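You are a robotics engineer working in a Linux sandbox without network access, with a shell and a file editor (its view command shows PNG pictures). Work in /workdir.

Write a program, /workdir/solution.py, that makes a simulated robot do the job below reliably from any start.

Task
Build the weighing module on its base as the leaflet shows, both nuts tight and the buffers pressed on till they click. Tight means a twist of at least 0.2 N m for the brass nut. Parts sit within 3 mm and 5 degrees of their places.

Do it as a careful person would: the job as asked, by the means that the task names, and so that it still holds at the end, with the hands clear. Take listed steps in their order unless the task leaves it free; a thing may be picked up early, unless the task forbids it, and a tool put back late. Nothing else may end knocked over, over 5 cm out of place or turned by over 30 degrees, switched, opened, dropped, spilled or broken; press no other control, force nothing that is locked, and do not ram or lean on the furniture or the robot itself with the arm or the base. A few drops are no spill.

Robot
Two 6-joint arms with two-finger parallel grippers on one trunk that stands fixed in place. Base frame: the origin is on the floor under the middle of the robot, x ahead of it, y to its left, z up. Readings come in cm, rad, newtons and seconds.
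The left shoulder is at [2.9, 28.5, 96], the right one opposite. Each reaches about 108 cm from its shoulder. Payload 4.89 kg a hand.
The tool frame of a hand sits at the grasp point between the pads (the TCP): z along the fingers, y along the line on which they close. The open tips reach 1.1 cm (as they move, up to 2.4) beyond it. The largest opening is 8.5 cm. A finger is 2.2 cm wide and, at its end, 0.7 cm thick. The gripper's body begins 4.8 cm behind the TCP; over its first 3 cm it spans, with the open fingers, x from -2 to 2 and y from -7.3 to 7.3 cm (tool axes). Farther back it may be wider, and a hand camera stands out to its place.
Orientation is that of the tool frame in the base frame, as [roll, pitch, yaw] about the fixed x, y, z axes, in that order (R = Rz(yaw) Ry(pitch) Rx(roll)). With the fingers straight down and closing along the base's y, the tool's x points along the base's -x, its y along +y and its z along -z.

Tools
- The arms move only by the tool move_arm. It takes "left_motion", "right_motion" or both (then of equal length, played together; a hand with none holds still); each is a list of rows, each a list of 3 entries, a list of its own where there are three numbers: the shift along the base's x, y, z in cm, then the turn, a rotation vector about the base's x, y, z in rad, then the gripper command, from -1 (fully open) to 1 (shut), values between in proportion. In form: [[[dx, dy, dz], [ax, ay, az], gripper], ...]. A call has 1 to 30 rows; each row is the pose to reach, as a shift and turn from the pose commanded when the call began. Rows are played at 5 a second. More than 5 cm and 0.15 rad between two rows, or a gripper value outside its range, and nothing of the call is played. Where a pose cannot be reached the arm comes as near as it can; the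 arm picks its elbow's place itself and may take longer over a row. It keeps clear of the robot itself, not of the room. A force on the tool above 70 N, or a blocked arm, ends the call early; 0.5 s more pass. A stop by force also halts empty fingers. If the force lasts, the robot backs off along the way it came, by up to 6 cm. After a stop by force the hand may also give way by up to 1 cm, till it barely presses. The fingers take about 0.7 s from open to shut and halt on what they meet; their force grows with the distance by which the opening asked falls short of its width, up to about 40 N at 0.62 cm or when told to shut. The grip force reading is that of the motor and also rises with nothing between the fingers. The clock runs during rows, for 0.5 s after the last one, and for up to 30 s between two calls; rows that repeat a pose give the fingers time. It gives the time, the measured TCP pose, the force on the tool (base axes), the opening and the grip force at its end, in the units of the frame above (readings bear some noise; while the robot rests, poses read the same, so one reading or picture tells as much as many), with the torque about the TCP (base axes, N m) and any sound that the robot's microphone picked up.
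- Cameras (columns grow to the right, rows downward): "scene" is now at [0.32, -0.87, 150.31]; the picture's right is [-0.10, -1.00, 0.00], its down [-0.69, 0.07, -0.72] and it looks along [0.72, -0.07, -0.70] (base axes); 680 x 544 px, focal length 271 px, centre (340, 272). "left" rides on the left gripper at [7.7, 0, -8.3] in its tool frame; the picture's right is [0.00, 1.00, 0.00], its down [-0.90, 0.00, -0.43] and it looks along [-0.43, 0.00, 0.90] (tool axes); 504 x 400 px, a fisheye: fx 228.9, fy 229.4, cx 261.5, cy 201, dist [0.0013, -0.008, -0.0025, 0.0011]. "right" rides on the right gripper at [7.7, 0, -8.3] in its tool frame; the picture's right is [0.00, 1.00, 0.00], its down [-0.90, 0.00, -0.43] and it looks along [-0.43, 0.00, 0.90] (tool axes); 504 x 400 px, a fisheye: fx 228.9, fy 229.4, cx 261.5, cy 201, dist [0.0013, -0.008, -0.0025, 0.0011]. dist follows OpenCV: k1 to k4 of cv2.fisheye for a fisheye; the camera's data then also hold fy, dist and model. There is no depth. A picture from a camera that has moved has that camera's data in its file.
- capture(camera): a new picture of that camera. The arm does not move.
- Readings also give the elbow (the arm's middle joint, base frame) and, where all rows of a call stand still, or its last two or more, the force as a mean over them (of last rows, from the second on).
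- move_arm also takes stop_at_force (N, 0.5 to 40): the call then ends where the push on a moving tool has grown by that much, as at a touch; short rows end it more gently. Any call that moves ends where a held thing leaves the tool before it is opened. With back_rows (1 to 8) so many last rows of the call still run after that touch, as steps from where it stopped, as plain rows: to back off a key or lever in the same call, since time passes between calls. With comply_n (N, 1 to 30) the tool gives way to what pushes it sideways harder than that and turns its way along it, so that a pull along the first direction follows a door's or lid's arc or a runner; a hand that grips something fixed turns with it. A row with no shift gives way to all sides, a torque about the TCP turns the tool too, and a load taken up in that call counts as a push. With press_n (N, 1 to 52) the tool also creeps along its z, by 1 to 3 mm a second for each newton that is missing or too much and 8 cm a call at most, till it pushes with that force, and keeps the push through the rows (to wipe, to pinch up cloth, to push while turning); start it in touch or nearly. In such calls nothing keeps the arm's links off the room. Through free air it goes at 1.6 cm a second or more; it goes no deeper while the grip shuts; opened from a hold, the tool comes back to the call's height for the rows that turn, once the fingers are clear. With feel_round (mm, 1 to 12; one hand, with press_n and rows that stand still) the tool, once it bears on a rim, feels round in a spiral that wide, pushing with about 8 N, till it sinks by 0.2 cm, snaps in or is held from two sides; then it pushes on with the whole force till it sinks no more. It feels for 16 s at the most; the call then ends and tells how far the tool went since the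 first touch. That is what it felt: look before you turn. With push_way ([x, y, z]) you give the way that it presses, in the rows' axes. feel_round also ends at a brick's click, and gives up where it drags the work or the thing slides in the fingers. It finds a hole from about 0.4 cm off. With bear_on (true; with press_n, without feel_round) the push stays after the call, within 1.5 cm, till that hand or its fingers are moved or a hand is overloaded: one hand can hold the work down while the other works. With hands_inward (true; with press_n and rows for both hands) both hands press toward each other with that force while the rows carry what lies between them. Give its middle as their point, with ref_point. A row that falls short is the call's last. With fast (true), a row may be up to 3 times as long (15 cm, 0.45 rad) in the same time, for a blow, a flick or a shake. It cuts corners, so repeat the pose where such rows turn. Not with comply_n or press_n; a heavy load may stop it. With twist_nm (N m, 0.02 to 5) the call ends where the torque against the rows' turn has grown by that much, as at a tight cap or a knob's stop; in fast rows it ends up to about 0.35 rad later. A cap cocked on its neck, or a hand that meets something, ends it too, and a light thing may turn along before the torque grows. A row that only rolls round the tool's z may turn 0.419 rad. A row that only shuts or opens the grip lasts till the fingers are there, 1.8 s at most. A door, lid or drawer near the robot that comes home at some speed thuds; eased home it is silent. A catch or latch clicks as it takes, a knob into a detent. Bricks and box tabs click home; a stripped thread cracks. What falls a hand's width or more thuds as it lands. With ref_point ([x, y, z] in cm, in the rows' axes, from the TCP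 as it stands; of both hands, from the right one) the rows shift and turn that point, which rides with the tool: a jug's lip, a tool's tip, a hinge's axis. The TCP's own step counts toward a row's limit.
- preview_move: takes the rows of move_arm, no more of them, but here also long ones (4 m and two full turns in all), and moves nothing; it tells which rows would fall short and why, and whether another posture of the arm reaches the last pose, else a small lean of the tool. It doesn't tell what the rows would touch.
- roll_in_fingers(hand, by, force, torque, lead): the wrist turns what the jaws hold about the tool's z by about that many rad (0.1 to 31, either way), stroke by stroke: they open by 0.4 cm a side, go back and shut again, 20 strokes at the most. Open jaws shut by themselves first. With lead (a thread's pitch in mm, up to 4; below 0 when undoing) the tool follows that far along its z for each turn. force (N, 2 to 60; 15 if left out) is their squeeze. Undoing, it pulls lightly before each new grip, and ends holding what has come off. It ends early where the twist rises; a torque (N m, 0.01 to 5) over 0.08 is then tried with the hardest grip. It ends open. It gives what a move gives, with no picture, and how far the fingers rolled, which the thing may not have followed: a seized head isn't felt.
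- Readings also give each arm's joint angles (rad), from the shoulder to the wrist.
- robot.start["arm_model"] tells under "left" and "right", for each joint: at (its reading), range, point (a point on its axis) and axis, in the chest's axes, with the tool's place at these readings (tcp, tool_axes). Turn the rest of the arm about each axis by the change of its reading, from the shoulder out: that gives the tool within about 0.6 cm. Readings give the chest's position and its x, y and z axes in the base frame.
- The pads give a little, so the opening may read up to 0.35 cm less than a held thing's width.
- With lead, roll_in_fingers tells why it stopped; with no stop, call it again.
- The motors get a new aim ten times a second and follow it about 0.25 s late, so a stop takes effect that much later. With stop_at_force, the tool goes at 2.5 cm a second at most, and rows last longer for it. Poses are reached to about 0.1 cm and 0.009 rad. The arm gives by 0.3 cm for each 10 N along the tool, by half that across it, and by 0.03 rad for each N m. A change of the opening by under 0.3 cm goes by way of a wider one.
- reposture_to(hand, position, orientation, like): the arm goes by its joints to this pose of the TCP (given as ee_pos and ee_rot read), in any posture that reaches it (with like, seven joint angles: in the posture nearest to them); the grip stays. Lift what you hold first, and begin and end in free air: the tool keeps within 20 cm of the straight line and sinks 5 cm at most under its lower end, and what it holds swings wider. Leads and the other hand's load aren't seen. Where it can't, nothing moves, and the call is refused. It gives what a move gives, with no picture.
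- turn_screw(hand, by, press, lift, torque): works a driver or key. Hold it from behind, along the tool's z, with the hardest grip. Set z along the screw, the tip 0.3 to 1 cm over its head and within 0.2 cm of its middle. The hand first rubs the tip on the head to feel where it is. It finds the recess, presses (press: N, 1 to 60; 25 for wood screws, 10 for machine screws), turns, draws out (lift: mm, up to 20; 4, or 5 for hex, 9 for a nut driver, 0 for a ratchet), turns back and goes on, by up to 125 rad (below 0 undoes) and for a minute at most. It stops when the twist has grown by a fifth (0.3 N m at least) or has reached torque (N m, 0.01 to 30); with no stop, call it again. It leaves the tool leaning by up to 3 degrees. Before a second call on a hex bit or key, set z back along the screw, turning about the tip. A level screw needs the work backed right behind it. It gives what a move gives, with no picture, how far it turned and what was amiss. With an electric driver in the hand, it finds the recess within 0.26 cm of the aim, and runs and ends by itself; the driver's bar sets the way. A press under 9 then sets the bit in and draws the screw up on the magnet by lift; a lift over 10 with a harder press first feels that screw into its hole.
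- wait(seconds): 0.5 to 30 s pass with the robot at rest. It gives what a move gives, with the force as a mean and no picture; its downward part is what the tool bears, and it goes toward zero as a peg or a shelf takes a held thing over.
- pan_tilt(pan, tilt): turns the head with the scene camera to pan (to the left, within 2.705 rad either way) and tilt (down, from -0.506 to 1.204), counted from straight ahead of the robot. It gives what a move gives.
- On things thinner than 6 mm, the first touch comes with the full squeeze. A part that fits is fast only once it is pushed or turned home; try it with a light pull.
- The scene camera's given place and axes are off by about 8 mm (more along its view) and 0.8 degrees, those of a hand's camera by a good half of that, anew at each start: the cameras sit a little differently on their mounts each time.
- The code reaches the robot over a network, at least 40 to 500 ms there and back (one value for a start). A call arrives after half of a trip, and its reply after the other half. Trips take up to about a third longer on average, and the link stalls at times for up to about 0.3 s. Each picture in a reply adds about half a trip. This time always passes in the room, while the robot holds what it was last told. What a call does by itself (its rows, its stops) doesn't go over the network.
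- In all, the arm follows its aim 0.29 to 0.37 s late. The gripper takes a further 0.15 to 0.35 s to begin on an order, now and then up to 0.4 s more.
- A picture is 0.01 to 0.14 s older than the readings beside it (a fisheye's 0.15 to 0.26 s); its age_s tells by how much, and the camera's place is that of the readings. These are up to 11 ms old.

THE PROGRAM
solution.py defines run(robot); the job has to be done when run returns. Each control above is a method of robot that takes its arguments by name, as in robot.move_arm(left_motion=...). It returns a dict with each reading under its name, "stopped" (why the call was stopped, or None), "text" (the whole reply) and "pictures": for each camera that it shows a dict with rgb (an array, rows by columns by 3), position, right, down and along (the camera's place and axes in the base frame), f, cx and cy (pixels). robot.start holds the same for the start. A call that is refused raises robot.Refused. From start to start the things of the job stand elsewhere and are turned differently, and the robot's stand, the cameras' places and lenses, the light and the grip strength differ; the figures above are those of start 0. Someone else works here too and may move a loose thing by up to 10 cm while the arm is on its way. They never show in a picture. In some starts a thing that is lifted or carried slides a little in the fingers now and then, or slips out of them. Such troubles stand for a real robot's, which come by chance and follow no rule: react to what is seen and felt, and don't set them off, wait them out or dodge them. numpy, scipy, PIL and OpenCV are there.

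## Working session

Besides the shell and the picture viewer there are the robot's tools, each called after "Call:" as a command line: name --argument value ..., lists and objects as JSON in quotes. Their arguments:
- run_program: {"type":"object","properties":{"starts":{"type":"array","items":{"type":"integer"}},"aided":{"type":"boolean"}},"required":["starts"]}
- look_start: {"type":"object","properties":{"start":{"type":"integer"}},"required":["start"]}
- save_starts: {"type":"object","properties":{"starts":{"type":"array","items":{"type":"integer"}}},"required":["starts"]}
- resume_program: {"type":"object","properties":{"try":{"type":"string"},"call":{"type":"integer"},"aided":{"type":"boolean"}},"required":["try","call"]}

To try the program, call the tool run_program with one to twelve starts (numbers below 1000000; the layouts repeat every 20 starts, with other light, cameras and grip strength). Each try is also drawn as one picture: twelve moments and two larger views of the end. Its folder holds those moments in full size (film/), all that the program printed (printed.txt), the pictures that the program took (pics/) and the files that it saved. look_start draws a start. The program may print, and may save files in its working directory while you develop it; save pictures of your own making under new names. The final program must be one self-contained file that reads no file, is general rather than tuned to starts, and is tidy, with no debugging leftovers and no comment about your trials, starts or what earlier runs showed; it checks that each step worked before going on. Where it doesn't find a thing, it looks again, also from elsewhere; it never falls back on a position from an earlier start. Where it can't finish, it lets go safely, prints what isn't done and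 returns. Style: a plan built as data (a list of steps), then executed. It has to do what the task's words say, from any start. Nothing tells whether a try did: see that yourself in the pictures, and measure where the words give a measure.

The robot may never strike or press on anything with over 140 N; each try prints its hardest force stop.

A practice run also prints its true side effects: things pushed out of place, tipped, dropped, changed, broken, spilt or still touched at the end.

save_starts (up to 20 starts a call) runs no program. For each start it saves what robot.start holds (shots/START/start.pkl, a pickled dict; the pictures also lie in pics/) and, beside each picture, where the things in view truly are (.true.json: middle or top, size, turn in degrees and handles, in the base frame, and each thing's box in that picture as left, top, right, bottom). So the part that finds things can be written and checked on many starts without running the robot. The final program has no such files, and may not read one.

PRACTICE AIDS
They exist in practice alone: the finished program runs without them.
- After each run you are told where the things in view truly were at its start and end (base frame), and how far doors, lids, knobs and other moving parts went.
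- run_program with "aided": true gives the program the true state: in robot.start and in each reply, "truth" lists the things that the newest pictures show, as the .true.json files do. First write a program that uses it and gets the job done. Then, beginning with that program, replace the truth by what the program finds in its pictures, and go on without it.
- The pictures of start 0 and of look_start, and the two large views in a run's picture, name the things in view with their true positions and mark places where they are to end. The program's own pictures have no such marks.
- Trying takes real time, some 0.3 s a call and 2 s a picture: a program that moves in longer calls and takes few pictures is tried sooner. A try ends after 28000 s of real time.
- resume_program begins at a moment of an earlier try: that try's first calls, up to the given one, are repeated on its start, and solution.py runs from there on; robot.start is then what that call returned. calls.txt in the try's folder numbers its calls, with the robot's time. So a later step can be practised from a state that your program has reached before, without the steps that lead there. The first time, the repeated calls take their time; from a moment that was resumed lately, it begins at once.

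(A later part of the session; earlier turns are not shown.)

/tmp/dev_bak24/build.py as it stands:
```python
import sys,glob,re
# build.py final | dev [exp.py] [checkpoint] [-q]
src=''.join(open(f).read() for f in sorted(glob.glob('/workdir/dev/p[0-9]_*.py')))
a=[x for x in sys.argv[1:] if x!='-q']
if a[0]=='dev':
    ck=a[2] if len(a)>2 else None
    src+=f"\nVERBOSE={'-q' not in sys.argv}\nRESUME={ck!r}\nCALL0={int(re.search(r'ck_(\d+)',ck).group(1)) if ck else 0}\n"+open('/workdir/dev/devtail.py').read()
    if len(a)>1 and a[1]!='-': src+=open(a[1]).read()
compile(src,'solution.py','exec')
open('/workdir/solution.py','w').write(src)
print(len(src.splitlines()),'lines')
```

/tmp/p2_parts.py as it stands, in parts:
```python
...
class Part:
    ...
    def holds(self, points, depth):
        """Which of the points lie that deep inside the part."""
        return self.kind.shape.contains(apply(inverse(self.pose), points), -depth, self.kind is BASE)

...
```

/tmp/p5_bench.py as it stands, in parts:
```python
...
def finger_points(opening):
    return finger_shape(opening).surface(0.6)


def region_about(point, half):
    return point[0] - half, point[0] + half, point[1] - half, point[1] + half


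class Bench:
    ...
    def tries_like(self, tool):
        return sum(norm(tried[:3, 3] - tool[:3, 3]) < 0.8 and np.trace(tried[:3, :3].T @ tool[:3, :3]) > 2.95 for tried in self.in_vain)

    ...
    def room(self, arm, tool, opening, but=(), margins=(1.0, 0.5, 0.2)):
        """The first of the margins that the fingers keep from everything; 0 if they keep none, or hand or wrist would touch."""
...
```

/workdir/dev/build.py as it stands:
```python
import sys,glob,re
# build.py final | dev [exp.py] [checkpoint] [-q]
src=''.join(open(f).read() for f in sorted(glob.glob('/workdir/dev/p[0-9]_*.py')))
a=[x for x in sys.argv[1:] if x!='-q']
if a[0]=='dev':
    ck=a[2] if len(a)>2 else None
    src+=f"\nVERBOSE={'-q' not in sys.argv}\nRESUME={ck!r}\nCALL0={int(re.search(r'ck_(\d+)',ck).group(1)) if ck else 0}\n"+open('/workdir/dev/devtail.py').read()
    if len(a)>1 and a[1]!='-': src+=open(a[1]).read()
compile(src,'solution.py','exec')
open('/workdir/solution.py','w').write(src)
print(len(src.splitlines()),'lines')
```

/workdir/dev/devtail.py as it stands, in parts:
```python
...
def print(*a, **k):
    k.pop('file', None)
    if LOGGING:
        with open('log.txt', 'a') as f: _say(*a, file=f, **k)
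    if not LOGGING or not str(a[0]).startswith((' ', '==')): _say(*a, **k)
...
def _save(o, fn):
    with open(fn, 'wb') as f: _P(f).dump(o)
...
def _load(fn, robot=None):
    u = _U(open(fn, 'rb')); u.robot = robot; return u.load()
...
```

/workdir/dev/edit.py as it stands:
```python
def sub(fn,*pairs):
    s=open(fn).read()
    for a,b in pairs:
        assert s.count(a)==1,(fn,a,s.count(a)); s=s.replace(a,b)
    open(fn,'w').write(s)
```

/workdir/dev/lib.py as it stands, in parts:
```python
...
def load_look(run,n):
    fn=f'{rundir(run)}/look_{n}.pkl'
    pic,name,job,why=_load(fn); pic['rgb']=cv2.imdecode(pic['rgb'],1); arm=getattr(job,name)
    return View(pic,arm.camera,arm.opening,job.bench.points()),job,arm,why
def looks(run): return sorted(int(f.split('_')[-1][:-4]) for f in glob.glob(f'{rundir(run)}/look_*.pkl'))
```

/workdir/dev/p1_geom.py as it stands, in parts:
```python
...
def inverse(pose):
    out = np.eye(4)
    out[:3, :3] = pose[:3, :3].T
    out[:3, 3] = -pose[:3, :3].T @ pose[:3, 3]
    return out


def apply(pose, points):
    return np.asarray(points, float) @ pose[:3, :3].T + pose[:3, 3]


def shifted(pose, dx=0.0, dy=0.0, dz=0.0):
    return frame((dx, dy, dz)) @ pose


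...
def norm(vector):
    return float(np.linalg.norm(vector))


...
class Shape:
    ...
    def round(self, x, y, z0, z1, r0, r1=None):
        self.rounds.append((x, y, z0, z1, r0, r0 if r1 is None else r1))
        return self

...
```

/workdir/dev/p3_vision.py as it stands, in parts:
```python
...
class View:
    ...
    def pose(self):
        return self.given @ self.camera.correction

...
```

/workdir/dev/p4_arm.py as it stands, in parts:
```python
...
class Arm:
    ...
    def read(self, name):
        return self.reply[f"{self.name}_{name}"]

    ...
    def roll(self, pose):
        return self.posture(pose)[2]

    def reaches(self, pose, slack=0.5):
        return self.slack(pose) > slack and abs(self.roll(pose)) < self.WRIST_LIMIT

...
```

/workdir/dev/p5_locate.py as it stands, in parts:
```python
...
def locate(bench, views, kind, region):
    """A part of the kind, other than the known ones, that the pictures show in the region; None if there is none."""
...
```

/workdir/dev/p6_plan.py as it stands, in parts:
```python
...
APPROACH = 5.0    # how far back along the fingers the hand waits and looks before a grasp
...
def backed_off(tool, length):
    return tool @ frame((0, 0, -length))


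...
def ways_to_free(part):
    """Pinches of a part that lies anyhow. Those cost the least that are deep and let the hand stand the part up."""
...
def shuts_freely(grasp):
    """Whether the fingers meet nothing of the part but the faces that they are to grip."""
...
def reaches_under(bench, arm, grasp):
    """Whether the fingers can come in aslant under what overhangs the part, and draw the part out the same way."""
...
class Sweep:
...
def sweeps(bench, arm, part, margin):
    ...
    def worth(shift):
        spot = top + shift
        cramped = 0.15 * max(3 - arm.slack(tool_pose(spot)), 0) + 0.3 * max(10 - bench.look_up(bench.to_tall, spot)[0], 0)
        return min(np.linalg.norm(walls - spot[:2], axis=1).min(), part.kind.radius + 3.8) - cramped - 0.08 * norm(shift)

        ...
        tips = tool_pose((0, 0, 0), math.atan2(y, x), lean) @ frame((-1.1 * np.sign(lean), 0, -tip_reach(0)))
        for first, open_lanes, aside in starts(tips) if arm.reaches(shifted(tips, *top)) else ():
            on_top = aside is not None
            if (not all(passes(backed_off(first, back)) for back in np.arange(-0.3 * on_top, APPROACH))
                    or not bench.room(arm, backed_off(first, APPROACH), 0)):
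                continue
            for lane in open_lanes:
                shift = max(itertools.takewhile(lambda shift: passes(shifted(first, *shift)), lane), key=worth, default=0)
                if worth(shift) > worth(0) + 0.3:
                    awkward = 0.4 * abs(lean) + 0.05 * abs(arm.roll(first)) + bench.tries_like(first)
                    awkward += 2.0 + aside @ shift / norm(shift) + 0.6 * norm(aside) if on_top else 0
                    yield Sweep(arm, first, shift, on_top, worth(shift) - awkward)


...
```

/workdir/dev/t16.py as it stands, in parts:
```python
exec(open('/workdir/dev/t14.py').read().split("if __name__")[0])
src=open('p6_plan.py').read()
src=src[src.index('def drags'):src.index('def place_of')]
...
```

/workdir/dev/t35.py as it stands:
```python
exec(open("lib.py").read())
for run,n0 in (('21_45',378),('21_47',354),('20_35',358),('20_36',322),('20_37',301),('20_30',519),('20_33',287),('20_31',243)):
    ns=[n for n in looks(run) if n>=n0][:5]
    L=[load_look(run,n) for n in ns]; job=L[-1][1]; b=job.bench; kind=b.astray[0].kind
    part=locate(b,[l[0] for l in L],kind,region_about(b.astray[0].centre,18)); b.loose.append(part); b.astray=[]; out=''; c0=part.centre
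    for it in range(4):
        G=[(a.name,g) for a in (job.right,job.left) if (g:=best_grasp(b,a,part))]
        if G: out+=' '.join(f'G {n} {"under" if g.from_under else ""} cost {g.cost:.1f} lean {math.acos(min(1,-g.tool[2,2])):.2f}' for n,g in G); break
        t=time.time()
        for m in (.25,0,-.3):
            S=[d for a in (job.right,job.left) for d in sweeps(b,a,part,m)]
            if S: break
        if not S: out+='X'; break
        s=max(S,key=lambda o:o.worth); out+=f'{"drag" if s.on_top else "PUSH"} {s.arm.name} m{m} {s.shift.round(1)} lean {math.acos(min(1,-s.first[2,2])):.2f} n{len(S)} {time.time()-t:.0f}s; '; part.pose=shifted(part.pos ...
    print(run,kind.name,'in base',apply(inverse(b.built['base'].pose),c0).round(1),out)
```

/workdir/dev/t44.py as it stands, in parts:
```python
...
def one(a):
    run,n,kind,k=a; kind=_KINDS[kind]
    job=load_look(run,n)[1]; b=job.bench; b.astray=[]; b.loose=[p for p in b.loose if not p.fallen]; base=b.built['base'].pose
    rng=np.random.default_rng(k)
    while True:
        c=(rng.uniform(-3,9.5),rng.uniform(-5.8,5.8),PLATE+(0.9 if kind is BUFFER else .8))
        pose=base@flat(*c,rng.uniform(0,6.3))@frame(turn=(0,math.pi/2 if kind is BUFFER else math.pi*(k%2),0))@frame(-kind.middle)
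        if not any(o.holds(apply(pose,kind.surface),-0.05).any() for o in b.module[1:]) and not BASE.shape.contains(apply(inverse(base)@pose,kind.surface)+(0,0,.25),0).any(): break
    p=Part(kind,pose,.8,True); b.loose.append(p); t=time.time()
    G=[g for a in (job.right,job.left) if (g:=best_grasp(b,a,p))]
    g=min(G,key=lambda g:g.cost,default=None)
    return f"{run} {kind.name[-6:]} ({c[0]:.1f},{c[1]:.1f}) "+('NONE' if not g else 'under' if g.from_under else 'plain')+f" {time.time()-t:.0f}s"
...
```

```bash
cd /workdir/dev; cat > t45.py <<'E'
exec(open("lib.py").read())
for run,n0 in (('21_45',378),('21_47',354),('20_36',322),('20_33',287)):
    ns=[n for n in looks(run) if n>=n0][:5]
    L=[load_look(run,n) for n in ns]; job=L[-1][1]; b=job.bench; kind=b.astray[0].kind
    part=locate(b,[l[0] for l in L],kind,region_about(b.astray[0].centre,18)); b.loose.append(part); b.astray=[]
    _save((job,part),f'/tmp/case_{run}.pkl')
E
python t45.py; cat > t46.py <<'E'
exec(open("lib.py").read())
for run in ('21_45','21_47','20_36','20_33'):
    job,part=_load(f'/tmp/case_{run}.pkl'); bench=job.bench; arm=job.right; C=collections.Counter()
    everything=bench.module+bench.loose; others=[o for o in everything if o is not part]
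    names={id(p):n for n,p in bench.built.items()}
    t=time.time(); G=list(ways_to_free(part)); t1=time.time()-t
    for g in G:
        g.opening=g.width+1.1; clear=backed_off(g.tool,APPROACH)
        if not(arm.reaches(g.tool) and arm.reaches(shifted(clear,dz=1))): C['reach']+=1; continue
        if not shuts_freely(g): C['shuts']+=1; continue
        f=apply(g.tool,finger_points(round(g.opening,1)))
        hit=[names.get(id(o),'loose') for o in others if o.holds(f,-0.2).any()]
        if hit: C['hit '+hit[0]]+=1; continue
        if not bench.room(arm,g.tool,g.opening,everything): C['body']+=1; continue
        if not bench.room(arm,clear,g.opening): C['clear']+=1; continue
        C['ok' if reaches_under(bench,arm,g) else 'way']+=1
    print(run,len(G),f'{t1:.1f}s',apply(inverse(bench.built['base'].pose),part.centre).round(1),part.pose[:3,2].round(2),dict(C))
E
python t46.py
```

```text
21_45 2160 0.2s [ 7.7 -4.1  2.4] [-0.96 -0.28  0.04] {'reach': 1025, 'hit carrier': 172, 'hit base': 874, 'hit load cell': 72, 'way': 1, 'hit upper spacer': 16}
21_47 2160 0.2s [ 6.1 -3.2  2.3] [ 0.99 -0.1  -0.05] {'hit base': 924, 'hit upper spacer': 17, 'hit carrier': 115, 'hit load cell': 107, 'reach': 997}
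20_36 2160 0.2s [2.2 3.5 2.3] [ 0.97  0.26 -0.02] {'hit base': 831, 'hit load cell': 45, 'hit upper spacer': 8, 'reach': 1274, 'hit carrier': 2}
20_33 3600 0.4s [3.3 5.7 2.3] [ 0.07  0.03 -1.  ] {'reach': 1783, 'hit base': 1458, 'hit carrier': 81, 'hit upper spacer': 84, 'hit load cell': 190, 'way': 4}
```

```bash
cd /workdir/dev; sed -i "s/job=load_look(run,n)\[1\]/job=_load(f'\/tmp\/case_{run}.pkl')[0]/" t44.py; time python t44.py
```

```text
21_45 buffer Counter({'NONE': 18, 'plain': 3, 'under': 3}) max t 12 ['(5.0,-2.7)', '(3.4,5.2)', '(4.3,-4.7)', '(7.1,3.6)', '(1.7,5.7)', '(4.8,4.6)', '(1.1,5.7)', '(7.9,-2.5)', '(9.0,-3.4)', '(0.1,5.2)', '(7.8,4.1)', '(7.4,-1.6)', '(5.7,3.7)', '(2.3,4.9)', '(-1.8,5.6)', '(6.8,1.2)', '(1.6,-3.5)', '(-0.5,-3.3)']
20_33 ss nut Counter({'NONE': 10, 'plain': 2, 'under': 2}) max t 17 ['(-2.8,3.6)', '(3.4,5.2)', '(7.1,3.6)', '(1.7,5.7)', '(4.8,4.6)', '(1.1,5.7)', '(7.9,-2.5)', '(-2.6,-4.1)', '(0.1,5.2)', '(7.8,4.1)']
20_33 buffer Counter({'NONE': 11, 'under': 2, 'plain': 1}) max t 8 ['(5.0,-2.7)', '(3.4,5.2)', '(4.3,-4.7)', '(7.1,3.6)', '(1.7,5.7)', '(4.8,4.6)', '(1.1,5.7)', '(7.9,-2.5)', '(9.0,-3.4)', '(0.1,5.2)', '(7.8,4.1)']
real	3m8.378s
user	6m11.005s
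sys	0m0.107s
```

```bash
cd /workdir/dev; cat t42.py | head -30; python t42.py 2>&1 | tail -30 | cut -c1-200
```

```text
import glob,re
tot=0
for d in sorted(glob.glob('/workdir/runs/0[12][0-9]_start*')):
    try: L=open(d+'/log.txt').read().split('\n')
    except: continue
    if int(d.split('/')[-1][:3])<17: continue
    last=None; kind=''; calls=[]
    for l in L:
        m=re.match(r'  \[(\d+)\] t=([\d.]+) move_arm (\w) n=(\d+) (\{.*?\})? ?p=\[([^\]]*)\].* w=([\d.]+)',l)
        if m: calls.append((int(m[1]),float(m[2]),[float(x) for x in m[6].split(',')],float(m[7]),l))
        if l.startswith('  choose'): kind=' '.join(l.split()[2:5])
        if l.startswith('  pick True'): last=len(calls)-2; tot+=1
        if m and 'left the tool' in l and last is not None:
            c0=calls[last]; c=calls[-1]
            print(d[-11:],kind[:22].ljust(22),'call +%d'%(len(calls)-1-last),'dt %.1f'%(c[1]-c0[1]),'dist %.1f'%sum((a-b)**2 for a,b in zip(c[2],c0[2]))**.5,'at',c[2],re.search(r'row \d+',l)[0],'of',m[4]); last=None
print(tot,'picks')
/017_start7 direct spacer block    call +2 dt 6.7 dist 30.1 at [84.87, -5.22, 84.12] row 21 of 22
/017_start7 direct spacer block    call +2 dt 6.1 dist 14.3 at [85.23, -4.95, 83.84] row 17 of 17
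/017_start7 direct pan buffer      call +2 dt 4.5 dist 16.6 at [83.35, -7.95, 86.41] row 10 of 12
/018_start2 direct spacer block    call +2 dt 6.7 dist 21.4 at [85.25, -4.69, 84.47] row 19 of 19
019_start16 direct pan carrier     call +2 dt 4.5 dist 8.4 at [81.51, 3.68, 83.79] row 7 of 21
019_start17 direct brass nut       call +17 dt 51.4 dist 55.2 at [75.99, -42.06, 78.84] row 6 of 6
019_start20 direct spacer block    call +2 dt 6.9 dist 14.0 at [84.49, -4.39, 84.24] row 23 of 25
020_start32 direct load cell       call +2 dt 4.6 dist 12.2 at [87.51, -4.43, 84.34] row 9 of 11
020_start33 direct spacer block    call +2 dt 6.1 dist 14.7 at [85.04, -21.63, 85.35] row 16 of 22
020_start35 direct spacer block    call +2 dt 8.0 dist 29.7 at [85.23, -4.96, 84.01] row 25 of 25
020_start37 direct pan carrier     call +2 dt 2.8 dist 1.8 at [80.54, 7.98, 78.35] row 1 of 21
020_start38 MOVE brass nut         call +2 dt 7.9 dist 15.9 at [92.88, -28.77, 78.9] row 21 of 21
020_start38 direct spacer block    call +2 dt 7.6 dist 21.1 at [85.27, -13.15, 86.12] row 20 of 20
020_start38 MOVE pan carrier       call +18 dt 59.7 dist 31.9 at [94.08, 17.62, 78.66] row 6 of 6
020_start38 direct weighing pan    call +2 dt 5.3 dist 12.9 at [88.28, -39.55, 87.13] row 9 of 19
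021_start39 MOVE pan carrier       call +2 dt 5.4 dist 11.8 at [80.62, 7.95, 79.14] row 8 of 8
021_start39 direct pan carrier     call +13 dt 36.5 dist 10.7 at [73.05, 3.02, 78.52] row 6 of 6
021_start40 direct pan buffer      call +2 dt 4.0 dist 9.4 at [82.17, -1.09, 85.26] row 7 of 14
021_start46 direct spacer block    call +2 dt 5.1 dist 11.0 at [78.92, -5.29, 82.83] row 11 of 18
021_start46 direct load cell       call +2 dt 3.2 dist 1.9 at [74.5, -20.17, 78.66] row 1 of 22
021_start46 direct weighing pan    call +2 dt 3.3 dist 2.0 at [84.51, -37.07, 79.07] row 1 of 25
021_start49 direct pan buffer      call +2 dt 4.6 dist 16.6 at [83.99, -30.11, 81.84] row 9 of 13
021_start52 direct spacer block    call +2 dt 5.6 dist 9.3 at [82.59, -7.41, 82.8] row 15 of 25
021_start52 direct spacer block    call +2 dt 5.7 dist 13.7 at [88.11, 0.9, 84.52] row 12 of 17
021_start52 direct spacer block    call +2 dt 4.1 dist 8.6 at [87.52, 2.26, 84.17] row 8 of 14
021_start52 direct spacer block    call +2 dt 4.1 dist 9.2 at [81.14, -12.24, 85.02] row 7 of 17
683 picks
```

```bash
cd /workdir/dev; mkdir -p bak25_under; cp p6_plan.py p7_job.py bak25_under/; cp /tmp/p6_plan.py /tmp/p7_job.py .; python - <<'E'
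from edit import sub
sub('p6_plan.py',
("""                if worth(shift) > worth(0) + 0.3:
                    awkward = 0.4 * abs(lean) + 0.05 * abs(arm.roll(first)) + bench.tries_like(first)
                    awkward += 2.0 + aside @ shift / norm(shift) + 0.6 * norm(aside) if on_top else 0
""","""                if worth(shift) > worth(0) + 0.3 and norm(shift) > 1:
                    awkward = 0.4 * abs(lean) + 0.05 * abs(arm.roll(first)) + 2 * bench.tries_like(first)
                    if on_top:
                        rolling_against = abs(part.pose[:3, 2] @ shift)
                        awkward += 1 + (aside @ shift + 3 * rolling_against) / norm(shift) + 0.6 * norm(aside)
"""))
E
sed -i 's/ {"under" if g.from_under else ""}//' t35.py; python t35.py; sed -n '/^def sweeps/,/^def place_of/p' p6_plan.py | tail -16
```

```text
21_45 pan buffer in base [ 7.7 -4.1  2.4] PUSH right m0.25 [0.  1.4 0. ] lean 1.02 n6 2s; PUSH right m0.25 [0.7 1.2 0. ] lean 1.02 n30 2s; drag right m0.25 [-1.4  2.4  0. ] lean 0.87 n30 2s; G left cost 5.7 lean 0.87
21_47 pan buffer in base [ 6.1 -3.2  2.3] drag right m0.25 [-5.5  3.2  0. ] lean 0.70 n12 2s; G right cost 5.0 lean 0.00 G left cost 5.0 lean 0.00
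20_35 pan buffer in base [ 5.5 -4.5  2.4] G right cost 7.8 lean 0.31 G left cost 7.9 lean 0.31
20_36 pan buffer in base [2.2 3.5 2.3] drag right m0.25 [ 1.  -1.8  0. ] lean 0.30 n3 1s; drag right m0.25 [0.7 1.2 0. ] lean 0.00 n130 2s; drag right m0.25 [ 4.8 -2.8  0. ] lean 0.30 n65 2s; G right cost 8.0 lean 0.30
20_37 pan buffer in base [6.1 1.3 8.2] G right cost 2.9 lean 0.02 G left cost 3.7 lean 0.55
20_30 weighing pan in base [ 5.8 -1.3 10.5] G right cost 2.9 lean 0.05 G left cost 3.2 lean 0.30
20_33 brass nut in base [3.3 5.7 2.3] X
20_31 pan carrier in base [-4.7 -0.1  7.3] G right cost 2.7 lean 0.01 G left cost 4.0 lean 0.55
        for first, open_lanes, aside in starts(tips) if arm.reaches(shifted(tips, *top)) else ():
            on_top = aside is not None
            if (not all(passes(backed_off(first, back)) for back in np.arange(-0.3 * on_top, APPROACH))
                    or not bench.room(arm, backed_off(first, APPROACH), 0)):
                continue
            for lane in open_lanes:
                shift = max(itertools.takewhile(lambda shift: passes(shifted(first, *shift)), lane), key=worth, default=0)
                if worth(shift) > worth(0) + 0.3 and norm(shift) > 1:
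                    awkward = 0.4 * abs(lean) + 0.05 * abs(arm.roll(first)) + 2 * bench.tries_like(first)
                    if on_top:
                        rolling_against = abs(part.pose[:3, 2] @ shift)
                        awkward += 1 + (aside @ shift + 3 * rolling_against) / norm(shift) + 0.6 * norm(aside)
                    yield Sweep(arm, first, shift, on_top, worth(shift) - awkward)


def place_of(bench, step):
```

```bash
cd /workdir/dev; sed -i 's/rolling_against/along_axis/g' p6_plan.py; rm -f /workdir/ck_*.pkl; timeout 550 python t4.py 2>&1 | tail -22 | cut -c1-160; python build.py dev -
```

```text
0 blo0.0 cel0.1 nut0.0 blo0.3 [l0.0 w1.6>80,8] car0.0 nut0.0 buf0.0 buf0.0 buf0.0 [l0.2 w1.78>83,3] buf0.0 pan0.0 4s
1 blo0.0 cel0.0 nut0.0 blo0.0 [l0.0 w3.0>80,8] car0.0 [r0.1 w2.65>96,-44] nut0.0 buf0.0 buf0.0 buf0.0 buf0.0 pan0.0 7s
2 blo0.0 cel0.0 nut0.0 blo0.0 [l0.0 w3.0>80,8] car0.0 [r0.2 w2.65>86,-27] nut0.0 buf0.0 buf0.0 buf0.0 buf0.0 pan0.0 5s
3 [r0.3 w1.78>96,-30] blo0.0 cel0.0 nut0.0 [l0.0 w3.0>73,3] blo0.0 car0.0 [r0.1 w2.65>90,-32] nut0.0 buf0.0 buf0.0 buf0.0 buf0.0 pan0.0 4s
4 blo0.0 cel0.0 nut0.0 [l0.1 w3.0>83,6] blo0.0 [l0.0 w3.0>80,8] car0.0 nut0.0 buf0.0 buf0.0 buf0.0 buf0.0 pan0.0 4s
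5 blo0.0 cel0.0 nut0.0 blo0.3 [l0.0 w3.0>80,8] car0.0 nut0.0 buf0.0 buf0.0 buf0.0 buf0.0 pan0.0 3s
6 blo0.0 cel0.0 nut0.0 blo0.0 [l0.0 w3.0>83,3] car0.0 nut0.0 buf0.0 buf0.0 buf0.0 buf0.1 pan0.0 4s
7 blo0.0 cel0.0 nut0.0 blo0.0 [l0.0 w3.0>80,8] car0.0 [r0.2 w2.65>86,-27] nut0.0 buf0.0 buf0.0 buf0.0 buf0.0 pan0.0 4s
8 blo0.0 cel0.0 nut0.0 blo0.0 car0.2 nut0.0 buf0.0 buf0.0 buf0.2 [r0.3 w1.78>86,-2] buf0.0 pan0.0 3s
9 blo0.0 cel0.0 nut0.0 [l0.0 w3.0>80,8] blo0.0 [l0.0 w3.0>83,6] car0.0 nut0.0 buf0.0 buf0.0 buf0.0 buf0.0 pan0.0 4s
10 [l0.0 w3.0>80,8] blo0.0 cel0.0 nut0.0 [r0.4 w3.0>83,6] blo0.0 [l0.0 w3.0>80,8] car0.0 nut0.0 buf0.0 buf0.0 buf0.0 buf0.0 pan0.0 4s
11 blo0.2 cel0.0 nut0.0 [r0.4 w3.0>73,-12] blo0.0 car0.0 nut0.0 buf0.0 buf0.0 buf0.0 buf0.0 pan0.0 3s
12 blo0.1 cel0.2 nut0.0 blo0.2 [l0.2 w3.0>83,6] car0.0 nut0.0 buf0.0 buf0.0 buf0.2 [r0.4 w1.78>96,-30] buf0.0 pan0.0 4s
13 blo0.0 cel0.0 nut0.0 blo0.0 [l0.4 w3.0>86,-2] car0.0 nut0.0 buf0.0 buf0.0 buf0.0 [r0.4 w1.78>96,-37] buf0.0 pan0.0 4s
14 blo0.0 cel0.0 nut0.0 blo0.0 car0.3 nut0.0 buf0.0 buf0.0 buf0.0 buf0.0 pan0.0 3s
15 blo0.0 cel0.0 nut0.0 [r0.6 w3.0>83,6] blo0.0 [l0.0 w3.0>80,8] car0.0 nut0.0 buf0.0 buf0.0 buf0.0 buf0.0 pan0.0 4s
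16 blo0.0 cel0.0 nut0.0 [r0.4 w3.0>83,6] blo0.0 [l0.0 w3.0>80,8] car0.0 nut0.0 buf0.0 buf0.0 buf0.0 buf0.0 pan0.0 4s
17 blo0.2 cel0.0 nut0.0 blo0.2 [l0.4 w3.0>80,8] car0.0 nut0.0 buf0.0 buf0.0 buf0.0 buf0.0 pan0.0 3s
18 blo0.3 cel0.0 nut0.0 [l0.3 w3.0>83,6] blo0.0 [l0.0 w3.0>80,8] car0.0 nut0.0 buf0.0 buf0.0 buf0.0 buf0.0 pan0.0 4s
19 blo0.0 cel0.0 nut0.0 blo0.0 [l0.0 w3.0>80,8] car0.0 [r0.3 w2.65>93,-27] nut0.0 buf0.0 buf0.0 buf0.0 buf0.0 pan0.0 4s
2241 lines
```

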